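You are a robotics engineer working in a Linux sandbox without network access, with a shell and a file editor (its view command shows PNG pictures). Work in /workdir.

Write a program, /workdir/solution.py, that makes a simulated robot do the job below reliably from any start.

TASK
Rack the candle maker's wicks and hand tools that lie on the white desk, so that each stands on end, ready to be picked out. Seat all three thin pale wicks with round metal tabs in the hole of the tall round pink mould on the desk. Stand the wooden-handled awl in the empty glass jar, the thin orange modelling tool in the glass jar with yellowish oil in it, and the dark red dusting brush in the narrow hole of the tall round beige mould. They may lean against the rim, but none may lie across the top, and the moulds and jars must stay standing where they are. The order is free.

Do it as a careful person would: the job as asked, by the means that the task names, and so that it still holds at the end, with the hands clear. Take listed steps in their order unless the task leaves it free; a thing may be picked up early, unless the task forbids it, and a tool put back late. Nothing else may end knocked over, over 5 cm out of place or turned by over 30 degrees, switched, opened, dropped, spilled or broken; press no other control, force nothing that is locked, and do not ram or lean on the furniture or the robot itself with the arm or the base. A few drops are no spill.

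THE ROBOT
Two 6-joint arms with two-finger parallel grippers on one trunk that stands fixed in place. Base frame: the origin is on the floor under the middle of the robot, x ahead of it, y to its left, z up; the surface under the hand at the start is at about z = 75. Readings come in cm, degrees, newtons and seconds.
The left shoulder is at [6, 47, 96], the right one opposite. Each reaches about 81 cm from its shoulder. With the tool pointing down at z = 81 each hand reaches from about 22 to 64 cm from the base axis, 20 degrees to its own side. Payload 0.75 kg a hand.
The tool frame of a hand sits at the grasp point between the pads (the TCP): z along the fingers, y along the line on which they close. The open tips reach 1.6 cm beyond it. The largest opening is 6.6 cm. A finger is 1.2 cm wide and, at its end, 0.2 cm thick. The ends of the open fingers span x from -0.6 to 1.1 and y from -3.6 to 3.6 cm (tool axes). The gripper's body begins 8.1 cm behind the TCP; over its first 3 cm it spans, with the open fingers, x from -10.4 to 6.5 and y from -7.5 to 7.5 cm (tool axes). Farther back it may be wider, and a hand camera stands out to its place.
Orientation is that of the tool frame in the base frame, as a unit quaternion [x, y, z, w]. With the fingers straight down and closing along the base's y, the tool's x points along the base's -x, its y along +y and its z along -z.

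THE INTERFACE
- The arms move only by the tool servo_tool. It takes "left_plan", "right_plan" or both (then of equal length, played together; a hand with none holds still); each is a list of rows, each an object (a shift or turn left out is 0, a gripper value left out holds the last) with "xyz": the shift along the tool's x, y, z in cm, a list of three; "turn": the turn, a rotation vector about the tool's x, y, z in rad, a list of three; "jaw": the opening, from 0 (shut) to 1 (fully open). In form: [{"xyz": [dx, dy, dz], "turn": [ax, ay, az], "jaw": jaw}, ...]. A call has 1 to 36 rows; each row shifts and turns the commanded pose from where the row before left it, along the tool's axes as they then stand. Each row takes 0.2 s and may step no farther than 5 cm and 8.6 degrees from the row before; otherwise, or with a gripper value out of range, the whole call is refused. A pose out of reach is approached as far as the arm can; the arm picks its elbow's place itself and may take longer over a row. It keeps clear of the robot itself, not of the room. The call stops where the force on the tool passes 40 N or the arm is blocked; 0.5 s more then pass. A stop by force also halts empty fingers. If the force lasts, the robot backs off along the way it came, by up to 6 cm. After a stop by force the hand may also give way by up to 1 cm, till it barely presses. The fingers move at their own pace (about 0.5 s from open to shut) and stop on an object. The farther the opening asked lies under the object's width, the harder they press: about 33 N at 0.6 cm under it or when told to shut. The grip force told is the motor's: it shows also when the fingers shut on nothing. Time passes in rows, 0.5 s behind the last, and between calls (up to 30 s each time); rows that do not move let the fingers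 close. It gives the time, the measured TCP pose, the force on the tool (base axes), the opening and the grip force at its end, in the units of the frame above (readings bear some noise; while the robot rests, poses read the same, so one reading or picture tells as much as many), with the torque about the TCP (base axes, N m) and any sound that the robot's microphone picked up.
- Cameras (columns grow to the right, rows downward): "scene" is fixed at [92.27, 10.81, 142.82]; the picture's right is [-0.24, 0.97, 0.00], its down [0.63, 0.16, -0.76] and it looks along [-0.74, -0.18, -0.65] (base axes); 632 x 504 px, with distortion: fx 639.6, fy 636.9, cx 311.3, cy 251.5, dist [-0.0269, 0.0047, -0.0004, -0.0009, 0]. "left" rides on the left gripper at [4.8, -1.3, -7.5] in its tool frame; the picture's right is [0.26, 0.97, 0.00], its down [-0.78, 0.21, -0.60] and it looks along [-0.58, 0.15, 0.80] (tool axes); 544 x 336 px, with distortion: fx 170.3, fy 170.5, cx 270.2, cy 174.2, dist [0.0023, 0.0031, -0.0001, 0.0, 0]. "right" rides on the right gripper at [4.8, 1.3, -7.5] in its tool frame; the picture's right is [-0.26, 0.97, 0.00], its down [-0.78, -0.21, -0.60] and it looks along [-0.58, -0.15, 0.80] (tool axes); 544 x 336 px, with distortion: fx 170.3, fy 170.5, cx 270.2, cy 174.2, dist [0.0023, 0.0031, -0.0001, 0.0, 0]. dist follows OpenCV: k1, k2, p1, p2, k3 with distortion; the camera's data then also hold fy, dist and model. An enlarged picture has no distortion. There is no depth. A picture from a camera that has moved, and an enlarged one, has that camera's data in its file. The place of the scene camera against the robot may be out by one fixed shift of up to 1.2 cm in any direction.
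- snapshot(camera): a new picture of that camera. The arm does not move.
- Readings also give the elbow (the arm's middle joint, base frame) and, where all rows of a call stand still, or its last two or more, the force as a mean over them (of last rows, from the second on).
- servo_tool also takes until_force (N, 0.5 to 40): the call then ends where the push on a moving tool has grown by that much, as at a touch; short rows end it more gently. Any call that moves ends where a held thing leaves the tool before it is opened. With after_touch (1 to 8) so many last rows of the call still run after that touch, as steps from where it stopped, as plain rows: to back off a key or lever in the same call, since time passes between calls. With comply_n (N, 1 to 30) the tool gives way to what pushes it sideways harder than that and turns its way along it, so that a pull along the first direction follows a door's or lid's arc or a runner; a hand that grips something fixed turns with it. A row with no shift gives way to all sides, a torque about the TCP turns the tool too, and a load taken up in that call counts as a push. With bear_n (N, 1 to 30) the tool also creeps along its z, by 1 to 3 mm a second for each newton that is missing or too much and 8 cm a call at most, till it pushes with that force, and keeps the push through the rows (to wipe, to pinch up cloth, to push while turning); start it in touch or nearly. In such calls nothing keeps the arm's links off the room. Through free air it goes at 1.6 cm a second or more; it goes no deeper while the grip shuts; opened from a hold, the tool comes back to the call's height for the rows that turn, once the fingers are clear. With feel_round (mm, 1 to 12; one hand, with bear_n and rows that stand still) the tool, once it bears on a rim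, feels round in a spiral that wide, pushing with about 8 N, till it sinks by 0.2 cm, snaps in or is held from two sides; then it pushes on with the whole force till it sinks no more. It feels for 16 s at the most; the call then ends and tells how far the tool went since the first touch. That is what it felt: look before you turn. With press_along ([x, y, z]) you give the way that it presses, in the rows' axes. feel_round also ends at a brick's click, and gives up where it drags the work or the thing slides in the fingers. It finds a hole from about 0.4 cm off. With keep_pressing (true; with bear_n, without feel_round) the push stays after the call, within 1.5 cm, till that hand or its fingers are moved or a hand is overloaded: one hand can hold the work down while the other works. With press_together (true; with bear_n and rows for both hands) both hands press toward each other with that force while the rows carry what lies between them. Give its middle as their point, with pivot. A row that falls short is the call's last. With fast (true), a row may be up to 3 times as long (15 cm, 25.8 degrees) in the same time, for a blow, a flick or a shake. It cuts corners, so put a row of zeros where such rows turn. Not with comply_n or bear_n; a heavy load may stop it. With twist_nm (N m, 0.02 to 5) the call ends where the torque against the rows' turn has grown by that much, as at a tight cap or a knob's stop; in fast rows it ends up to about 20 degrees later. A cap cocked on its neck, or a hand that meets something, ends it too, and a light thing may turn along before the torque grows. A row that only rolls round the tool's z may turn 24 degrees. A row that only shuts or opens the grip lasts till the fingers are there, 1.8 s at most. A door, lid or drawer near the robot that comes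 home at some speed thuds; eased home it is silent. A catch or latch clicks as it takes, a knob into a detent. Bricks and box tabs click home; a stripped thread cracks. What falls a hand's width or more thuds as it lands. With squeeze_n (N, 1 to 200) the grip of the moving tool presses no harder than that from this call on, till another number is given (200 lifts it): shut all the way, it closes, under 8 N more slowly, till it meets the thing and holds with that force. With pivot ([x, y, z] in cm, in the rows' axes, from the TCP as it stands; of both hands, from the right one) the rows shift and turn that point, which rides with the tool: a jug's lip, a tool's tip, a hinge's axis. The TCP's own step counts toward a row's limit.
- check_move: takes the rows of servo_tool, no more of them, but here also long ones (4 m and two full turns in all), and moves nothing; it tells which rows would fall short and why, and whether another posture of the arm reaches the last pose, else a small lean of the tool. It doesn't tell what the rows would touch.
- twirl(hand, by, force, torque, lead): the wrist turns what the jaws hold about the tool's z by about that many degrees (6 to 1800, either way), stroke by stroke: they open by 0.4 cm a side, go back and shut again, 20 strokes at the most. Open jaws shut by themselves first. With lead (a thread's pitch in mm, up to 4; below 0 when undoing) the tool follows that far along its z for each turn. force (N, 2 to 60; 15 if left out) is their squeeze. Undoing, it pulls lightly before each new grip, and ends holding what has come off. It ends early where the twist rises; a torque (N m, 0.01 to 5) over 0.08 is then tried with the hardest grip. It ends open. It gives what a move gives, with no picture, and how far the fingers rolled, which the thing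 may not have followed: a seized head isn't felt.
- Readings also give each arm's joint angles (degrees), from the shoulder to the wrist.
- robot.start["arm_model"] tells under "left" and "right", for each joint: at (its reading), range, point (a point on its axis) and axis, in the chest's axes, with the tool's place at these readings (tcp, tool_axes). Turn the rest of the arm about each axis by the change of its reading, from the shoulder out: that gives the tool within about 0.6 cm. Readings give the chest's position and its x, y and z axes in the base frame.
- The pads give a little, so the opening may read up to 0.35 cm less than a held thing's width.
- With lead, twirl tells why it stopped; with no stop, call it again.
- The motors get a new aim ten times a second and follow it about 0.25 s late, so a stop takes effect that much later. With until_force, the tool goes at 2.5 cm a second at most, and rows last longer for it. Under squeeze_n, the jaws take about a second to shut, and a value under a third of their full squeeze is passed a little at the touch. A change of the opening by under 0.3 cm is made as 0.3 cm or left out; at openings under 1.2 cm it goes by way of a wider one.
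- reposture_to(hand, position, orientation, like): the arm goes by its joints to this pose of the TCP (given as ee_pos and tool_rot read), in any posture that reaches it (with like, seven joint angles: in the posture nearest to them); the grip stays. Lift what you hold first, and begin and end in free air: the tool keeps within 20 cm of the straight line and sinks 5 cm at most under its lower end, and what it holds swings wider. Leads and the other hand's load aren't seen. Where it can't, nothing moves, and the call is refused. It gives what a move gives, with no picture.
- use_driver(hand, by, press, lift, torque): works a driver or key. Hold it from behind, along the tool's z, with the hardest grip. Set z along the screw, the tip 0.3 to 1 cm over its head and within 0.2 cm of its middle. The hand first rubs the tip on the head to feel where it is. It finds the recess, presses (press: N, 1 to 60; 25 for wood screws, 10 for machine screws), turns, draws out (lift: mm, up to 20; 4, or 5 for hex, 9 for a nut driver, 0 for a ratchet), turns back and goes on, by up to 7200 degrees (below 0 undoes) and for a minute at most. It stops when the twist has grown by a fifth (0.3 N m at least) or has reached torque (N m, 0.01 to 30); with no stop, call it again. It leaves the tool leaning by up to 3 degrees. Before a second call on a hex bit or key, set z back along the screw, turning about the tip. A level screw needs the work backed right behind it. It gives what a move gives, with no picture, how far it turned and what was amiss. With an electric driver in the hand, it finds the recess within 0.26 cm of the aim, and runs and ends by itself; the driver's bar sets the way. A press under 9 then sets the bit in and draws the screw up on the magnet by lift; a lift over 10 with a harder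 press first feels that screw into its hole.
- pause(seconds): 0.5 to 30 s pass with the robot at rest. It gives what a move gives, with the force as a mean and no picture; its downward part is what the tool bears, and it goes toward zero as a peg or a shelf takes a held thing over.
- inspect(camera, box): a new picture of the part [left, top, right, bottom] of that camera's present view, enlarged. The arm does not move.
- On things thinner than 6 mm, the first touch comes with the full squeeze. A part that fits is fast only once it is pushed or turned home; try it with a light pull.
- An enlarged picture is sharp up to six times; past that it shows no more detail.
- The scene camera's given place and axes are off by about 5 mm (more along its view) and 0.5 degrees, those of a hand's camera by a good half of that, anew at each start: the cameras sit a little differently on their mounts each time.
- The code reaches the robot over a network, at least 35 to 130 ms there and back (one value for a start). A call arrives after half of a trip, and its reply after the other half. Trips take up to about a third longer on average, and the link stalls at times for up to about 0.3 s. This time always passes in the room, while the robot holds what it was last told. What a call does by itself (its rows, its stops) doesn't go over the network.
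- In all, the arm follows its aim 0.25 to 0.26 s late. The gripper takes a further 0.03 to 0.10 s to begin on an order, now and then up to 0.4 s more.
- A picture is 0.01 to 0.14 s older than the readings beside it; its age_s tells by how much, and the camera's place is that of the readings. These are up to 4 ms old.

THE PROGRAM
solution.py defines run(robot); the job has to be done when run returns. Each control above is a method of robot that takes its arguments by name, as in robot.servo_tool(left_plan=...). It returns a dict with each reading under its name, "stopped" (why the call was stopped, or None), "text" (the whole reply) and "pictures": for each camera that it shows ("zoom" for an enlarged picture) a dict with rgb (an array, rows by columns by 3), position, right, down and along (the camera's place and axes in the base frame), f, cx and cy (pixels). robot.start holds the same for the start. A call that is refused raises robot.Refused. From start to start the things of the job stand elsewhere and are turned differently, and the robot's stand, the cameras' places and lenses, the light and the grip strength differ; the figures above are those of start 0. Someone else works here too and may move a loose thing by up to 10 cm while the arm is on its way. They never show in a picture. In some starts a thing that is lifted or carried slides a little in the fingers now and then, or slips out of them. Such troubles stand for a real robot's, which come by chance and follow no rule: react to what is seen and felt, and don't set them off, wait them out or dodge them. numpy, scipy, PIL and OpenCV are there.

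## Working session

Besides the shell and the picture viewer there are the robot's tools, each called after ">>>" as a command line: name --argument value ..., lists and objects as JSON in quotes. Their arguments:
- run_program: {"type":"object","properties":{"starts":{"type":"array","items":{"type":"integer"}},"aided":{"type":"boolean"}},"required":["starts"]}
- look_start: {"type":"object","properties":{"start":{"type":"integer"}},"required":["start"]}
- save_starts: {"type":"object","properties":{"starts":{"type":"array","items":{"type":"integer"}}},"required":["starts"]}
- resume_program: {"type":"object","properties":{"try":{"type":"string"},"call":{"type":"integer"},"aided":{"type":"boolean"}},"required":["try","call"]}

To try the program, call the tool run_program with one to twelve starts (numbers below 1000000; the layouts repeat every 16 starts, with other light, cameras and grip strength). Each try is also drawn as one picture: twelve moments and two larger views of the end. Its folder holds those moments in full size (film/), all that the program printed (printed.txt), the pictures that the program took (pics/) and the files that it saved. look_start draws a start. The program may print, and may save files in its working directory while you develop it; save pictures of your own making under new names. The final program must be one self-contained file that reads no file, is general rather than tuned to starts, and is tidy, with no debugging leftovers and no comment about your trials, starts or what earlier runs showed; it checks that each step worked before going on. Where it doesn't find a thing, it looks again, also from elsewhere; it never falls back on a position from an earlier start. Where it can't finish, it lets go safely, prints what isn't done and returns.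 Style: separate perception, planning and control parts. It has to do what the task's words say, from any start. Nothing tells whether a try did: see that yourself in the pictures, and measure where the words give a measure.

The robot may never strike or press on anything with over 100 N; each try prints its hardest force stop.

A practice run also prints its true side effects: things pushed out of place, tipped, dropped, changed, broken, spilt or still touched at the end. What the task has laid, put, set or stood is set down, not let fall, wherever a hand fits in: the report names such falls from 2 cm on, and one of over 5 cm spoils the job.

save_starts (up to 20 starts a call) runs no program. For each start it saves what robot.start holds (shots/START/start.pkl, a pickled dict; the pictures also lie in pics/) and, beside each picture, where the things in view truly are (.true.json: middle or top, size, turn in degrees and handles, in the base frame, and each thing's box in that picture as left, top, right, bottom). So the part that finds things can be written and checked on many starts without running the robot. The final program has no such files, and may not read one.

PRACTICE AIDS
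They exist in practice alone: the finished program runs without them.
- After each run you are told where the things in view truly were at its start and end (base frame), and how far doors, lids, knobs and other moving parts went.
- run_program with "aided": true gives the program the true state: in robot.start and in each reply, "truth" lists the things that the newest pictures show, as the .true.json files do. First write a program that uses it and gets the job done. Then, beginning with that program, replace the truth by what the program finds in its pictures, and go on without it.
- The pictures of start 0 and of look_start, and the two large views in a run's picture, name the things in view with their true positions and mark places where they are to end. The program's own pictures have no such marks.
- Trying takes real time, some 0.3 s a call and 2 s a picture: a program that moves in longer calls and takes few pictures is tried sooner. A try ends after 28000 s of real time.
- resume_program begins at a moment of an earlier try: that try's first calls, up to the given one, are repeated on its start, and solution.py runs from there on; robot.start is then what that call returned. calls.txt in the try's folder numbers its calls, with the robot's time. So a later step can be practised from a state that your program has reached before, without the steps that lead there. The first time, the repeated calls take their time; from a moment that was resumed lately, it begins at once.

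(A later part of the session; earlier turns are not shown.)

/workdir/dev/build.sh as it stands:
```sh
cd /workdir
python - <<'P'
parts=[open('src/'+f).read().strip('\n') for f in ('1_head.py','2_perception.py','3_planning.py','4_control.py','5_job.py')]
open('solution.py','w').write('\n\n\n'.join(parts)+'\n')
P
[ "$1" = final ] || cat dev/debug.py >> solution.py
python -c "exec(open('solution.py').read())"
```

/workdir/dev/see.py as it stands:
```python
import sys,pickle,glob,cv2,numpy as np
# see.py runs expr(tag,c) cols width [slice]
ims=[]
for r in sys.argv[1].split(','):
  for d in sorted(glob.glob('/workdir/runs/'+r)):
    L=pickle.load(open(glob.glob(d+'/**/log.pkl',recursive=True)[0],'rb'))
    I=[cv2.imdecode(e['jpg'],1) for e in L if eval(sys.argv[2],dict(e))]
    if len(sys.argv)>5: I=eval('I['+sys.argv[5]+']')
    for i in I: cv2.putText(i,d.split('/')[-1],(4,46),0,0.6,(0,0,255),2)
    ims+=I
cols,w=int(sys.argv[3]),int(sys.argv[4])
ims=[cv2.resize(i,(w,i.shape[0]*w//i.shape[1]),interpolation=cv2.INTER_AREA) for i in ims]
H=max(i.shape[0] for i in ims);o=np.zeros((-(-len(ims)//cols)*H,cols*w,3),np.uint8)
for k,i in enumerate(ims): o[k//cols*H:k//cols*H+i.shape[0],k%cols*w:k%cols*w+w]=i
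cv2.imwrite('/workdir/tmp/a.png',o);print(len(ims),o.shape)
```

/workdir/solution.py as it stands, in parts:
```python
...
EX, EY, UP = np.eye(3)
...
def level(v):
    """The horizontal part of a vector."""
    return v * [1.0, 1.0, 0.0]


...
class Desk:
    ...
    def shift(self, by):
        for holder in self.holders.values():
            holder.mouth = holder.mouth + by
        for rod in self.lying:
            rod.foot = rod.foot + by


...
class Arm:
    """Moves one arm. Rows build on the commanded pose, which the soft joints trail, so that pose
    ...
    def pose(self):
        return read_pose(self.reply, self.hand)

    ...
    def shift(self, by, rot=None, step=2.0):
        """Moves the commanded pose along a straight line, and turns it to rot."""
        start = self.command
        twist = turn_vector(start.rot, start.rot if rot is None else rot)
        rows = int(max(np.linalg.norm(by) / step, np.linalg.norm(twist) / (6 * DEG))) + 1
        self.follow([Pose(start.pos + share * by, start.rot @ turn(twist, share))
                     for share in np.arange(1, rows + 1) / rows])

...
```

>>> run_program --starts '[409,410]'

```text
start 409: the program ran to its end; ended at 484 s after 590 calls; force stops 0; side effects: none; picture: runs/045_start409/film.png
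truly, at the start (base frame, cm): tabbed wick middle [27.0, 20.0, 75.3], turned -90.0 degrees; tall pink tulip mould middle [40.6, 23.8, 78.0], turned -111.0 degrees; tabbed wick middle [37.0, 12.0, 75.4], turned -90.0 degrees; tabbed wick middle [27.0, 28.0, 75.3], turned -90.0 degrees; wooden awl middle [28.8, 5.8, 75.7], turned -171.0 degrees; empty candle jar middle [44.0, -1.0, 78.4], turned -90.0 degrees; orange modelling tool middle [30.4, -8.0, 75.5], turned -173.0 degrees; empty candle jar middle [51.5, 12.1, 78.4], turned 102.0 degrees; dusting brush middle [35.3, -36.3, 75.6], turned -32.0 degrees; tall rosebud mould middle [50.1, -19.4, 78.0], turned 167.0 degrees; warming plate cord middle [59.9, -24.0, 75.7]
truly, at the end (base frame, cm): tabbed wick middle [40.3, 23.1, 82.0], turned 50.0 degrees; tall pink tulip mould middle [40.6, 23.8, 78.0], turned -111.0 degrees; tabbed wick middle [41.1, 24.4, 82.0], turned -34.0 degrees; tabbed wick middle [39.2, 25.0, 82.0], turned 22.0 degrees; wooden awl middle [44.9, -2.2, 81.2], turned 120.0 degrees; empty candle jar middle [44.0, -1.0, 78.4], turned -90.0 degrees; orange modelling tool middle [53.2, 9.9, 82.4], turned -56.0 degrees; empty candle jar middle [51.5, 12.1, 78.4], turned 102.0 degrees; dusting brush middle [52.9, -22.2, 84.8], turned -45.0 degrees; tall rosebud mould middle [50.1, -19.4, 78.0], turned 167.0 degrees
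truly, parts that move: fan button slides from 0 (shut) to 2 (open) mm: -0 at the start, -0 to -0 on the way, -0 at the end; fan rotor turns from 0 (shut) to 360 (open) degrees: 0 at the start, 0 to 0 on the way, 0 at the end; dial turns from 0 (shut) to 355 (open) degrees: 0 at the start, 0 to 0 on the way, 0 at the end; top drawer unit drawer slides from 0 (shut) to 535 (open) mm: 0 at the start, 0 to 0 on the way, 0 at the end; wick case lid turns from 0 (shut) to 125 (open) degrees: -0 at the start, -0 to -0 on the way, -0 at the end
All wicks and tools stand in their holders.

start 410: the program ran to its end; ended at 958 s after 1035 calls; force stops 1, the hardest at 43 N; side effects: none; picture: runs/045_start410/film.png
truly, at the start (base frame, cm): tabbed wick middle [27.0, 20.0, 75.3], turned -90.0 degrees; tall pink tulip mould middle [54.2, 23.5, 78.0], turned 104.0 degrees; tabbed wick middle [37.0, 12.0, 75.4], turned -90.0 degrees; tabbed wick middle [27.0, 28.0, 75.3], turned -90.0 degrees; wooden awl middle [26.1, -8.1, 75.7], turned -96.0 degrees; empty candle jar middle [44.0, -1.0, 78.4], turned -90.0 degrees; orange modelling tool middle [35.0, -0.3, 75.5], turned 77.0 degrees; empty candle jar middle [51.5, 13.7, 78.4], turned -111.0 degrees; dusting brush middle [40.3, -37.2, 75.6], turned -8.0 degrees; tall rosebud mould middle [52.1, -11.3, 78.0], turned -21.0 degrees; warming plate middle [68.8, 26.3, 80.4], turned -88.0 degrees; warming plate cord middle [59.9, -24.0, 75.7]; fan button middle [70.4, 4.1, 77.9], slid to -0.0 (shut 0.0, open 0.2)
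truly, at the end (base frame, cm): tabbed wick middle [54.3, 26.2, 81.2], turned 118.0 degrees; tall pink tulip mould middle [54.6, 23.8, 78.0], turned 97.0 degrees; tabbed wick middle [54.2, 25.7, 81.8], turned -15.0 degrees; tabbed wick middle [53.9, 24.0, 82.0], turned 114.0 degrees; wooden awl middle [45.5, -1.1, 81.2], turned -175.0 degrees; empty candle jar middle [44.0, -1.0, 78.4], turned -90.0 degrees; orange modelling tool middle [54.2, 14.1, 82.5], turned 2.0 degrees; empty candle jar middle [51.5, 13.7, 78.4], turned -111.0 degrees; dusting brush middle [56.2, -11.2, 84.8], turned -1.0 degrees; tall rosebud mould middle [52.1, -11.3, 78.0], turned -21.0 degrees; warming plate cord middle [59.9, -24.0, 75.7]
truly, parts that move: fan button slides from 0 (shut) to 2 (open) mm: -0 at the start, -0 to -0 on the way, -0 at the end; fan rotor turns from 0 (shut) to 360 (open) degrees: 0 at the start, 0 to 0 on the way, 0 at the end; hot plate knob turns from 0 (shut) to 240 (open) degrees: 0 at the start, 0 to 0 on the way, 0 at the end; warming plate minus key slides from 0 (shut) to 2 (open) mm: -0 at the start, -0 to -0 on the way, -0 at the end; warming plate plus key slides from 0 (shut) to 2 (open) mm: -0 at the start, -0 to -0 on the way, -0 at the end; dial turns from 0 (shut) to 355 (open) degrees: 0 at the start, 0 to 0 on the way, 0 at the end; red warming plate switch turns from -10 (shut) to 10 (open) degrees: -10 at the start, -10 to -10 on the way, -10 at the end; sprung tweezer leaf turns from 0 (shut) to 6 (open) degrees: -0 at the start, -0 to -0 on the way, -0 at the end
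w 1 (left hand): the force on the tool passed its limit at 43 N (the readings are fTrying again: the left arm can't go that way
Trying again: the wick caught on its way in
Trying again: the left arm can't go that way
Trying again: the left arm can't go that way
Trying again: the left arm can't go that way
Trying again: the wick can't be made out over the pink mould
Trying again: the left arm can't go that way
Trying again: the wick caught on its way in
Trying again: the left arm can't go that way
Trying again: the pink mould is no longer seen in its place
Trying again: the left arm can't go that way
Trying again: the left arm fell short of its aim
All wicks and tools stand in their holders.
```

```bash
cd /workdir && grep -v "^ *[0-9]* c[0-9]*     " runs/045_start410/out.txt | cut -c1-190 | sed -n 1,135p
```

```text
   5 c14 survey scene p 1.00 [55.2 24.8] b 0.97 [52.9 -9.8] j 0.79 [52.2 15.1] e 0.79 [45.1  0.3] | b 1.06 [ 39. -35.] a 1.06 [27. -4.] w 1.01 [38. 13.] m 1.00 [36.  1.] w 0.75 [28. 21.] w 0
   5 c14 RACK wick [38.18 13.24 75.32] 3.9 left [7.8 1.  5.  0. ] [-45.  33.  84.  -4.  66. -43.]
  12 c19   close 0.45 [-0.71 -0.92] -1.5
  14 c22   close 0.42 [-0.31 -0.19] 2.7
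  19 c29   close 0.52 [ 0.45 -0.16] -0.3
  27 c38   feel True [ 0.05 -0.09  0.08]
  28 c39   jaws 1.48 -> 0.06
  30 c40   seating 0.8 [  -4.   38.  103. -104.   77.  142.] [-0.56 -0.33 -3.9 ] away [-0.24  0.91  0.33]
  42 c51   measured rough [-0.66  0.08  3.09] doubt 0.19 mis 0.1 tilt 1.4 
  47 c59   measured fine [-0.35 -0.21  0.8 ] doubt 0.12 mis 0.0 tilt 0.7 
  63 c74   feel False [0.09 0.05 0.05]
  65 c75   jaws 0.06 -> 0.72
  79 c86   standing 1/1 views 2 0.86 [-0.4 -0.5  1.1] t1
  85 c98 survey scene p 1.01 [54.3 23.1] b 0.97 [ 52.1 -11.4] j 0.79 [51.4 13.4] e 0.79 [44.3 -1.3] | b 1.06 [ 38. -37.] a 1.06 [27. -5.] m 0.99 [35. -1.] w 0.74 [27. 20.] w 0.71 [27. 28.]
  85 c98 RACK wick [26.89 19.55 75.32] 7.8 left [7.8 1.  0.  0. ] [-53.  12. 120.   0.  48. 127.]
  95 c103   close 0.60 [-0.04  0.92] 0.2
 100 c109   close 0.70 [ 0.16 -0.08] 0.2
 106 c115   feel True [-0.07  0.16  0.04]
 107 c116   jaws 1.52 -> 0.06
 109 c117   seating 5.6 [ -4.  37. 110.  60. -75. -28.] [ 0.56  0.32 -3.9 ] away [-0.47  0.82  0.33]
 121 c128   measured rough [1.42 1.96 3.27] doubt 0.19 mis 0.2 tilt 1.1 
 126 c136   measured fine [0.22 0.5  0.84] doubt 0.12 mis 0.0 tilt 0.5 
 141 c150   feel False [-0.01 -0.    0.11]
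 142 c151   jaws 0.06 -> 0.72
 156 c162   standing 2/2 views 2 0.86 [-0.4 -0.4  1.1] t3 0.88 [-0.4  1.7  0.8] t20
 162 c174 survey scene p 1.00 [54.5 23.5] b 0.97 [ 52.3 -11.1] j 0.78 [51.6 13.8] e 0.79 [44.5 -1. ] | a 1.06 [27. -5.] b 1.06 [ 39. -36.] m 1.00 [35. -0.] w 0.71 [27. 28.]
 162 c174 RACK modelling tool [35.4  -0.27 75.45] 0.5 left [10.2  1.  18.   0. ] [ -53.   40.   74.  -17.   55. -121.]
 170 c179   close 1.00 [-0.24  0.37] 0.3
 175 c185   close 1.03 [ 0.04 -0.16] -0.3
 181 c191   feel True [-0.06  0.11  0.05]
 182 c192   jaws 2.38 -> 0.74
 184 c193   seating 0.1 [ -47.   38.   66. -132.  -64.  105.] [-1.6 -0.  -6.1] away [-0.89 -0.32  0.33]
 197 c206   measured rough [-0.72  1.06  2.94] doubt 0.39 mis 0.2 tilt 28.1 
 204 c217   measured fine [-0.16  0.18  0.87] doubt 0.40 mis 0.1 tilt 28.9 
 226 c238   feel False [0.52 0.11 0.13]
 229 c239   jaws 0.76 -> 2.36
 242 c250   standing 1/1 views 2 0.92 [2.7 0.4 1.1] t33
 246 c262 survey scene p 1.00 [54.5 22.9] b 0.97 [ 52.4 -11.7] j 0.72 [51.6 13.1] e 0.78 [44.5 -1.6] | b 1.06 [ 39. -37.] a 1.06 [27. -6.] w 0.70 [27. 27.]
 246 c262 RACK awl [26.82 -5.71 75.76] 0.5 right [10.6  1.  18.   0. ] [ 66.  42.  69.  -5.  86. -17.]
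 254 c267   close 1.04 [-0.97  1.16] -1.7
 256 c270   close 1.04 [-0.05 -0.15] -0.3
 260 c276   close 0.95 [ 0.14 -0.12] 1.0
 267 c284   feel True [-0.03  0.09  0.19]
 268 c285   jaws 3.2 -> 1.36
 270 c286   seating 0.0 [  59.   42.   58.  136.  -61. -105.] [-1.6 -0.  -6.1] away [-0.94  0.    0.33]
 270 c287 CHECK right hand would fall short: row 14 (row 14: the arm can't take that pose from this posture; short by 0.5 cm and 4.0 degrees; another posture of the arm reaches the last pose
Trying again: the right arm can't go that way
 274 c299 survey scene p 1.00 [53.5 23.9] b 0.97 [ 51.3 -10.7] j 0.72 [50.6 14.1] e 0.80 [43.5 -0.6] | b 1.06 [ 37. -36.] w 0.72 [26. 28.]
 274 c299   seating 0.0 [ 59.  42.  58. -44.  61.  75.] [-1.6 -0.  -6.1] away [-0.94  0.    0.33]
 286 c309   NOPIN l 0.35 4.4 r-4
 295 c316   measured rough [-1.14 -0.21  3.3 ] doubt 0.80 mis 0.0 tilt 28.0 
 302 c328   measured fine [ 0.43 -0.19  1.01] doubt 0.80 mis 0.3 tilt 26.2 
 324 c348   feel False [0.38 0.14 0.23]
 326 c349   jaws 1.36 -> 3.16
 335 c360   standing 1/1 views 2 1.00 [ 1.4 -0.  -0.5] t35
 340 c372 survey scene p 1.00 [53.9 23.4] b 0.97 [ 51.8 -11.1] j 0.72 [51.  13.7] e 0.70 [43.6 -0.9] | b 1.06 [ 38. -36.] w 0.71 [27. 28.]
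 340 c372 RACK brush [ 37.91 -36.49  75.53] 0.5 right [ 8.6  1.  25.   0. ] [ 13.  25. 102.   9.  76.  17.]
 346 c377   close 1.05 [0.2  0.03] -3.0
 351 c383   close 1.00 [ 0.03 -0.09] -0.0
 359 c392   feel True [ 0.02 -0.1  -0.01]
 360 c393   jaws 2.56 -> 0.88
 362 c394   seating 0.0 [ 48.  32.  83. -56.  43.  84.] [-0.2 -0.  -2.6] away [-0.94  0.    0.33]
 371 c406   measured rough [ 0.24 -0.64  3.31] doubt 0.21 mis 0.2 tilt 14.9 
 380 c419   measured fine [-0.03 -0.04  0.78] doubt 0.21 mis 0.2 tilt 13.9 
 390 c428   feel False [-0.03  0.03 -0.08]
 392 c429   jaws 0.86 -> 2.56
 402 c440   standing 1/1 views 2 0.92 [ 3.8 -0.1  3.5] t41
 406 c452 survey scene p 1.00 [53.8 23. ] b 0.91 [ 51.7 -11.6] j 0.71 [50.9 13.2] e 0.70 [43.5 -1.4] | w 0.71 [26. 27.]
 406 c452 RACK wick [26.4  27.33 75.32] 10.4 left [7.8 1.  0.  0. ] [-44.   3. 133.   0.  44. 136.]
 416 c457   close 0.31 [0.16 1.25] 3.5
 417 c460   close 0.53 [ 0.31 -0.11] -2.5
 422 c466   close 0.55 [ 0.11 -0.13] -0.5
 428 c472   feel True [-0.11  0.08  0.  ]
 429 c473   jaws 1.48 -> 0.06
 431 c474   seating 7.8 [   0.   42.   98. -103.   83.  142.] [ 0.33  0.56 -3.9 ] away [-0.24  0.91  0.33]
 431 c474   TIGHT left 8.7 2.0 2.0 apart 45.5 held 0.7
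 443 c486   measured rough [0.74 3.22 2.96] doubt 0.20 mis 0.1 tilt 1.1 
 450 c496   measured fine [0.09 0.56 0.4 ] doubt 0.13 mis 0.0 tilt 0.3 
STOP c515 1 (left hand):  at 43 N ; the commanded pose is now the measured one
Trying again: stopped in row 1 (left hand): the force on the tool passed its limit at 43 N (the readings are from after the stop); the commanded pose is now the measured one
 476 c528 survey scene p 0.77 [54.8 23.7] b 0.91 [ 52.4 -11.3] j 0.72 [51.6 13.5] e 0.70 [44.1 -1. ] |
 476 c528   seating 8.4 [ -1.  38. 106.  74. -81. -36.] [-0.56  0.32 -3.9 ] away [-0.26  0.91  0.33]
 476 c529 CHECK left hand would fall short: row 12, 13, 14, 15, 16, 17, 18, 19, 20, 21 (row 12: the arm can't take that pose from this posture; short by 1.5 cm and 4.0 degrees; another postu
Trying again: the left arm can't go that way
 476 c539 survey scene p 0.77 [54.9 23.7] b 0.91 [ 52.4 -11.3] j 0.72 [51.6 13.5] e 0.70 [44.1 -1. ] |
 476 c539   seating 11.2 [  -1.   39.  105. -105.   81.  144.] [-0.56  0.32 -3.9 ] away [-0.26  0.91  0.33]
 494 c549   measured rough [-2.13  1.31  2.59] doubt 0.20 mis 0.2 tilt 3.6 
 504 c562   measured fine [-0.88  0.37  0.48] doubt 0.13 mis 0.0 tilt 1.9 
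 521 c578   feel True [-0.03 -0.03  1.67]
Trying again: the wick caught on its way in
 522 c579   TIGHT left 3.3 3.3 14.0 apart 47.2 held 0.2
 528 c591 survey scene p 0.83 [55.  23.5] b 0.91 [ 52.4 -11.5] j 0.73 [51.6 13.3] e 0.70 [44.2 -1.2] |
 528 c591   seating 11.1 [ -2.  36. 106.  76. -77. -38.] [-0.56  0.32 -3.9 ] away [-0.27  0.9   0.33]
 528 c592 CHECK left hand would fall short: row 11, 12, 13, 14, 15, 16, 17, 18, 19, 20 (row 11: the arm can't take that pose from this posture; short by 0.3 cm and 1.0 degrees; another postu
Trying again: the left arm can't go that way
 528 c602 survey scene p 0.77 [55.  23.4] b 0.91 [ 52.4 -11.5] j 0.72 [51.6 13.3] e 0.69 [44.2 -1.2] |
 528 c602   seating 12.0 [-41.  29. 122. -47. -68.  19.] [-0.32  0.56 -3.9 ] away [-0.94 -0.03  0.33]
 528 c602   TIGHT left 14.0 4.7 4.7 apart 45.4 held 0.7
 528 c603 CHECK left hand would fall short: row 12 (row 12: the arm can't take that pose from this posture; short by 1.8 cm and 5.0 degrees; another posture of the arm reaches the last pose)
Trying again: the left arm can't go that way
 528 c613 survey scene p 0.78 [55.  23.4] b 0.91 [ 52.4 -11.5] j 0.72 [51.6 13.3] e 0.70 [44.2 -1.2] |
 552 c622   feel False [ 0.07 -0.07  0.05]
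 554 c623   jaws 0.08 -> 1.48
 567 c634   standing 2/2 views 2 1.04 [-0.4  1.7  0.7] t24 0.82 [-0.3  2.1 -0.1] t40
 576 c646 survey scene p 0.98 [55.  23.4] b 0.91 [ 52.4 -11.5] j 0.72 [51.6 13.3] e 0.71 [44.2 -1.2] | w 0.74 [27. 28.]
 576 c646 RACK wick [27.3  27.7  75.32] 11.5 left [7.8 1.  0.  0. ] [-43.   3. 133.   0.  44. 136.]
 586 c651   close 0.50 [0.54 1.2 ] 2.8
 587 c654   close 0.69 [-0.93 -0.18] -1.7
 592 c660   close 0.55 [ 0.96 -0.02] -0.5
 598 c667   feel True [-0.18  0.11 -0.02]
 600 c668   jaws 1.48 -> 0.08
 602 c669   seating 7.5 [-23.  29. 132.   7. -72.  -3.] [-0.65  0.   -3.9 ] away [-0.82  0.47  0.33]
 602 c670 CHECK left hand would fall short: row 12, 13, 14, 15, 16, 17 (row 12: the arm can't take that pose from this posture; short by 0.3 cm and 2.0 degrees; another posture of the arm re
Trying again: the left arm can't go that way
 608 c682 survey scene p 0.77 [54.6 24.4] b 0.91 [ 52.  -10.5] j 0.73 [51.2 14.4] e 0.71 [43.8 -0.2] |
 608 c682   seating 8.2 [ -43.   31.  124.  135.   74. -163.] [-0.65  0.   -3.9 ] away [-0.94 -0.    0.33]
 616 c685   NOPIN s 0.01 0.0 r-0
 629 c699   measured rough [-3.11  0.62  2.42] doubt 0.49 mis 0.1 tilt 2.3 
 637 c707   NOPIN s 0.01 0.1 r-0
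Trying again: the wick can't be made out over the pink mould
 663 c740 survey scene p 0.93 [54.5 24.1] b 0.91 [ 51.9 -10.8] j 0.74 [51.2 14. ] e 0.70 [43.7 -0.5] |
 663 c740   seating 9.7 [-44.  32. 123. -47. -75.  17.] [-0.65  0.   -3.9 ] away [-0.94 -0.02  0.33]
 663 c741 CHECK left hand would fall short: row 12, 13, 14, 15, 16, 17, 18, 19, 20 (row 12: the arm can't take that pose from this posture; short by 1.6 cm and 4.0 degrees; another posture o
Trying again: the left arm can't go that way
 663 c751 survey scene p 0.94 [54.5 24.1] b 0.91 [ 51.9 -10.8] j 0.73 [51.2 14. ] e 0.70 [43.7 -0.5] |
 663 c751   seating 10.1 [  -2.   38.  108. -107.   82.  146.] [-0.65  0.   -3.9 ] away [-0.26  0.91  0.33]
 680 c761   measured rough [-3.27  0.93  2.54] doubt 0.20 mis 0.1 tilt 1.4 
 690 c774   measured fine [-0.52 -0.    0.92] doubt 0.13 mis 0.0 tilt 0.7 
 702 c785   feel True [0.46 0.06 2.13]
Trying again: the wick caught on its way in
 709 c798 survey scene p 0.91 [55.1 23.6] b 0.91 [ 52.5 -11.3] j 0.73 [51.7 13.5] e 0.70 [44.3 -1. ] |
 709 c798   seating 10.2 [ -3.  37. 107.  73. -80. -36.] [-0.65  0.   -3.9 ] away [-0.28  0.9   0.33]
 709 c799 CHECK left hand would fall short: row 12, 13, 14, 15, 16, 17, 18, 19, 20, 21 (row 12: the arm can't take that pose from this posture; short by 1.3 cm and 3.0 degrees; another postu
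Trying again: the left arm can't go that way
 709 c809 survey scene p 0.85 [55.1 23.6] b 0.91 [ 52.5 -11.3] j 0.73 [51.7 13.5] e 0.70 [44.3 -1. ] |
```

```bash
cd /workdir && python dev/see.py 045_start410 "(tag=='tab' and 490<c<780) or (tag=='stand' and (150<c<170 or 630<c<640))" 5 330; cat > tmp/probe.py <<'E'
import numpy as np, cv2
def run(robot):
    s=robot.start
    print({k:v for k,v in s.items() if k in('stopped','left_ee_pos','left_ft_force')})
    p=robot.snapshot(camera='scene')['pictures']['scene']
    d=np.array([54.2,23.5,83.5])-p['position'];u=p['cx']+p['f']*(d@p['right'])/(d@p['along']);v=p['cy']+p['f']*(d@p['down'])/(d@p['along'])
    r=robot.inspect(camera='scene',box=[int(u-60),int(v-50),int(u+60),min(int(v+50),503)])
    cv2.imwrite('probe.png',np.asarray(r['pictures']['zoom']['rgb'])[...,::-1].astype(np.uint8))
E
cp tmp/probe.py solution.py; sed -n 497,517p runs/045_start410/calls.txt | tr '\n' ';'
```

```text
13 (789, 1650, 3)
497 451.2 s check_move;498 454.5 s servo_tool;499 455.4 s servo_tool;500 456.2 s servo_tool;501 457.1 s servo_tool;502 457.9 s servo_tool;503 458.7 s servo_tool;504 459.6 s servo_tool;505 460.4 s servo_tool;506 461.3 s servo_tool;507 462.1 s servo_tool;508 463.0 s servo_tool;509 463.8 s servo_tool;510 464.6 s servo_tool;511 465.5 s servo_tool;512 466.3 s servo_tool;513 467.2 s servo_tool;514 468.0 s servo_tool;515 468.8 s servo_tool;516 470.3 s servo_tool;517 470.6 s check_move;
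```

View /workdir/tmp/a.png

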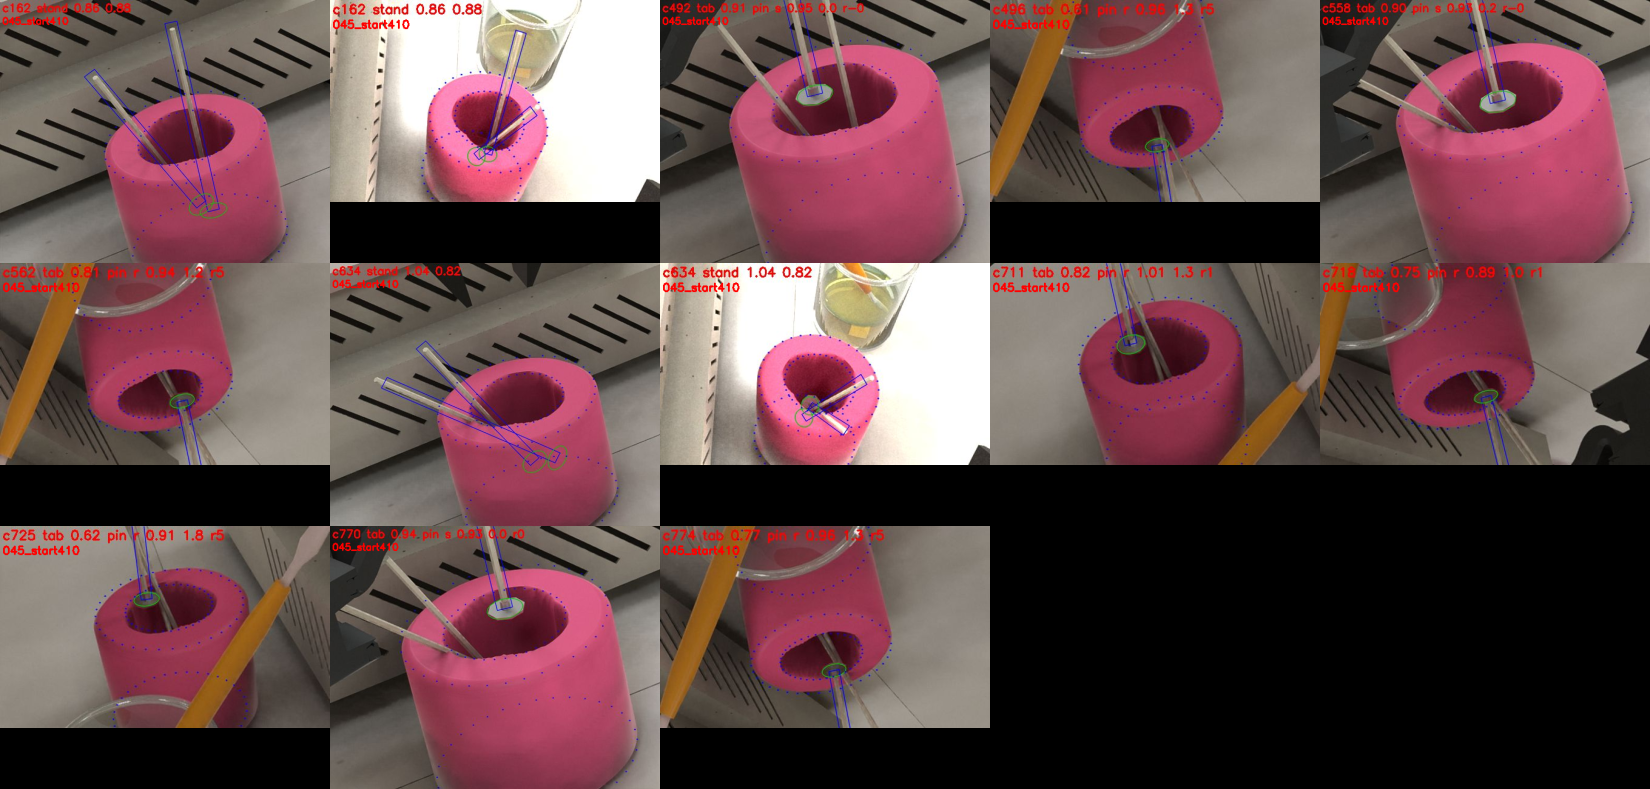

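>>> resume_program --try "045_start410" --call 515

```text
start 410: the program ran to its end; ended at 469 s after 2 calls; force stops 1, the hardest at 43 N; side effects: wick is still touched; wick does not stay where it was left; picture: runs/046_start410/film.png
truly, at the start (base frame, cm): tabbed wick middle [27.0, 20.0, 75.3], turned -90.0 degrees; tall pink tulip mould middle [54.2, 23.5, 78.0], turned 104.0 degrees; tabbed wick middle [37.0, 12.0, 75.4], turned -90.0 degrees; tabbed wick middle [27.0, 28.0, 75.3], turned -90.0 degrees; wooden awl middle [26.1, -8.1, 75.7], turned -96.0 degrees; empty candle jar middle [44.0, -1.0, 78.4], turned -90.0 degrees; orange modelling tool middle [35.0, -0.3, 75.5], turned 77.0 degrees; empty candle jar middle [51.5, 13.7, 78.4], turned -111.0 degrees; dusting brush middle [40.3, -37.2, 75.6], turned -8.0 degrees; tall rosebud mould middle [52.1, -11.3, 78.0], turned -21.0 degrees; warming plate middle [68.8, 26.3, 80.4], turned -88.0 degrees; warming plate cord middle [59.9, -24.0, 75.7]; fan button middle [70.4, 4.1, 77.9], slid to -0.0 (shut 0.0, open 0.2)
truly, at the end (base frame, cm): tabbed wick middle [54.3, 25.5, 81.9], turned 113.0 degrees; tall pink tulip mould middle [54.5, 23.6, 78.2], turned 101.0 degrees; tabbed wick middle [53.2, 22.5, 82.6], turned -85.0 degrees; tabbed wick middle [55.3, 24.7, 84.9], turned 176.0 degrees; wooden awl middle [45.5, -1.1, 81.2], turned -175.0 degrees; empty candle jar middle [44.0, -1.0, 78.4], turned -90.0 degrees; orange modelling tool middle [54.2, 14.1, 82.5], turned 2.0 degrees; empty candle jar middle [51.5, 13.7, 78.4], turned -111.0 degrees; dusting brush middle [56.2, -11.2, 84.8], turned -1.0 degrees; tall rosebud mould middle [52.1, -11.3, 78.0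], turned -21.0 degrees; warming plate middle [68.8, 26.3, 80.4], turned -88.0 degrees; fan button middle [70.4, 4.1, 77.9], slid to -0.0 (shut 0.0, open 0.2); grey petal veiner middle [70.4, 48.5, 76.4], turned -83.0 degrees; blue hand fan middle [72.5, 4.7, 76.8], turned -74.0 degrees; pink silicone mould sheet middle [74.9, 47.5, 75.4], turned -89.0 degrees; fan rotor middle [77.3, 6.1, 76.8], turned to 0.0 degrees (shut 0.0, open 360.0)
truly, parts that move: fan button slides from 0 (shut) to 2 (open) mm: -0 at the start, -0 to -0 on the way, -0 at the end; fan rotor turns from 0 (shut) to 360 (open) degrees: 0 at the start, 0 to 0 on the way, 0 at the end; sprung tweezer leaf turns from 0 (shut) to 6 (open) degrees: -0 at the start, -0 to -0 on the way, -0 at the end; dial turns from 0 (shut) to 355 (open) degrees: 0 at the start, 0 to 0 on the way, 0 at the end
{'stopped': 'stopped in row 1 (left hand): the force on the tool passed its limit at 43 N (the readings are from after the stop); the commanded pose is now the measured one', 'left_ee_pos': [54.92, 26.25, 88.19], 'left_ft_force': [-5.5, 3.6, 7.2]}
```

```bash
cd /workdir && sh dev/build.sh final && cat >> solution.py <<'E'

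def run(robot):
    np.set_printoptions(precision=2,suppress=True,linewidth=200)
    arm=Arm(robot,'left') if 'arm_model' in robot.start and 'left' in robot.start.get('pictures',{}) else None
    if arm is None:
        arm=Arm.__new__(Arm);arm.robot,arm.hand,arm.reply=robot,'left',robot.start;arm.command=arm.pose
    p0=arm.pose.pos+[0.24,0,0];ims=[]
    for i in range(14):
        try: arm.shift(0.5*level(p0-arm.pose.pos)-0.5*UP)
        except Setback as e: print(e);break
        r=robot.snapshot(camera='scene');p=r['pictures']['scene']
        T=[o for o in r['truth'] if o['name'] in('tabbed wick','tall pink tulip mould')]
        print(arm.pose.pos-p0,arm.reply['left_ft_force'],*['%s t%s'%(o['centre'],o['tilt']) for o in T])
        d=np.array([54.2,23.5,83.5])-p['position'];u=p['cx']+p['f']*(d@p['right'])/(d@p['along']);v=p['cy']+p['f']*(d@p['down'])/(d@p['along'])
        if i>4: ims.append(cv2.resize(np.asarray(robot.inspect(camera='scene',box=[int(u-60),int(v-50),int(u+60),min(int(v+50),503)])['pictures']['zoom']['rgb'])[...,::-1].astype(np.uint8),(400,330)))
    ims+=[ims[0]*0]*(9-len(ims))
    cv2.imwrite('probe.png',np.vstack([np.hstack(ims[i:i+3]) for i in(0,3,6)]))
E
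```

```text
(no output)
```

>>> resume_program --try "045_start410" --call 498 --aided true

```text
start 410: the program ran to its end; ended at 470 s after 37 calls; force stops 0; side effects: wick is still touched; wick is still touched; picture: runs/047_start410/film.png
truly, at the start (base frame, cm): tabbed wick middle [27.0, 20.0, 75.3], turned -90.0 degrees; tall pink tulip mould middle [54.2, 23.5, 78.0], turned 104.0 degrees; tabbed wick middle [37.0, 12.0, 75.4], turned -90.0 degrees; tabbed wick middle [27.0, 28.0, 75.3], turned -90.0 degrees; wooden awl middle [26.1, -8.1, 75.7], turned -96.0 degrees; empty candle jar middle [44.0, -1.0, 78.4], turned -90.0 degrees; orange modelling tool middle [35.0, -0.3, 75.5], turned 77.0 degrees; empty candle jar middle [51.5, 13.7, 78.4], turned -111.0 degrees; dusting brush middle [40.3, -37.2, 75.6], turned -8.0 degrees; tall rosebud mould middle [52.1, -11.3, 78.0], turned -21.0 degrees; warming plate middle [68.8, 26.3, 80.4], turned -88.0 degrees; warming plate cord middle [59.9, -24.0, 75.7]; fan button middle [70.4, 4.1, 77.9], slid to -0.0 (shut 0.0, open 0.2)
truly, at the end (base frame, cm): tabbed wick middle [54.2, 24.5, 81.7], turned 92.0 degrees; tall pink tulip mould middle [54.2, 23.5, 77.9], turned 104.0 degrees; tabbed wick middle [53.7, 23.1, 81.9], turned -88.0 degrees; tabbed wick middle [55.1, 24.1, 82.1], turned 173.0 degrees; wooden awl middle [45.5, -1.1, 81.2], turned -175.0 degrees; empty candle jar middle [44.0, -1.0, 78.4], turned -90.0 degrees; orange modelling tool middle [54.2, 14.1, 82.5], turned 2.0 degrees; empty candle jar middle [51.5, 13.7, 78.4], turned -111.0 degrees; dusting brush middle [56.2, -11.2, 84.8], turned -1.0 degrees; tall rosebud mould middle [52.1, -11.3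, 78.0], turned -21.0 degrees; warming plate middle [68.8, 26.3, 80.4], turned -88.0 degrees; fan button middle [70.4, 4.1, 77.9], slid to -0.0 (shut 0.0, open 0.2); blue hand fan middle [72.5, 4.7, 76.8], turned -74.0 degrees; grey petal veiner middle [70.4, 48.5, 76.4], turned -83.0 degrees; fan rotor middle [77.3, 6.1, 76.8], turned to 0.0 degrees (shut 0.0, open 360.0); pink silicone mould sheet middle [74.9, 47.5, 75.4], turned -89.0 degrees
truly, parts that move: fan button slides from 0 (shut) to 2 (open) mm: -0 at the start, -0 to -0 on the way, -0 at the end; fan rotor turns from 0 (shut) to 360 (open) degrees: 0 at the start, 0 to 0 on the way, 0 at the end; sprung tweezer leaf turns from 0 (shut) to 6 (open) degrees: -0 at the start, -0 to -0 on the way, -0 at the end; dial turns from 0 (shut) to 355 (open) degrees: 0 at the start, 0 to 0 on the way, 0 at the end
[-0.21  0.04 -0.05] [-9.9, -1.1, 7.0] [53.7, 25.3, 81.9] t21 [54.2, 23.5, 78.0] t0 [53.7, 23.2, 82.0] t0 [54.3, 24.1, 86.2] t1
[-0.15  0.04 -0.71] [-13.4, 0.0, 7.8] [53.7, 25.3, 81.9] t21 [54.2, 23.5, 78.0] t0 [53.7, 23.2, 82.0] t0 [54.4, 24.1, 85.5] t1
[-0.06  0.04 -1.07] [-13.0, 0.4, 8.6] [53.7, 25.3, 81.9] t22 [54.2, 23.5, 78.0] t0 [53.7, 23.2, 82.0] t0 [54.5, 24.1, 85.1] t1
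[ 0.03  0.05 -1.36] [-13.6, 0.1, 8.7] [53.6, 25.3, 81.9] t21 [54.2, 23.5, 78.0] t0 [53.7, 23.2, 82.0] t0 [54.6, 24.1, 84.9] t1
[ 0.12  0.04 -1.64] [-13.4, 1.1, 9.8] [53.7, 25.3, 81.8] t21 [54.2, 23.5, 78.0] t0 [53.7, 23.2, 82.0] t0 [54.7, 24.1, 84.6] t1
[ 0.14  0.05 -1.95] [-13.1, 0.8, 11.7] [53.7, 25.3, 81.6] t21 [54.2, 23.5, 78.0] t0 [53.7, 23.2, 82.0] t0 [54.8, 24.1, 84.3] t0
[ 0.11  0.03 -2.05] [-10.7, -0.4, 12.4] [53.7, 25.3, 81.6] t22 [54.2, 23.5, 78.0] t1 [53.7, 23.2, 82.0] t0 [54.8, 24.1, 84.2] t1
[ 0.09  0.01 -2.35] [-8.7, -0.9, 14.8] [53.7, 25.2, 81.4] t19 [54.2, 23.5, 78.0] t1 [53.7, 23.2, 82.0] t0 [54.7, 24.0, 83.8] t1
[-0.03  0.02 -3.09] [-12.7, 0.6, 13.2] [53.7, 25.1, 81.3] t14 [54.2, 23.5, 78.0] t1 [53.7, 23.1, 82.0] t0 [54.6, 24.0, 83.1] t1
[-0.    0.01 -3.49] [-12.2, 1.6, 13.1] [53.6, 25.0, 81.2] t14 [54.2, 23.5, 78.0] t1 [53.7, 23.1, 82.0] t0 [54.6, 24.0, 82.7] t1
[ 0.12  0.   -3.94] [-11.7, 1.3, 15.2] [53.7, 25.0, 81.1] t14 [54.2, 23.5, 78.0] t0 [53.7, 23.1, 81.9] t0 [54.7, 24.0, 82.3] t1
[ 0.12  0.   -4.26] [-11.9, 1.8, 17.0] [54.3, 24.4, 81.5] t8 [54.2, 23.5, 77.9] t0 [53.7, 23.1, 81.9] t0 [54.8, 24.0, 82.1] t1
[ 0.37  0.1  -4.04] [-11.4, 1.4, 20.6] [54.2, 24.5, 81.8] t6 [54.2, 23.5, 77.9] t0 [53.5, 23.4, 81.9] t4 [55.0, 24.1, 82.2] t2
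[ 0.47  0.15 -4.09] [-10.5, 2.9, 22.3] [54.2, 24.5, 81.8] t5 [54.2, 23.5, 77.9] t0 [53.4, 23.6, 81.9] t6 [55.1, 24.1, 82.1] t2
```

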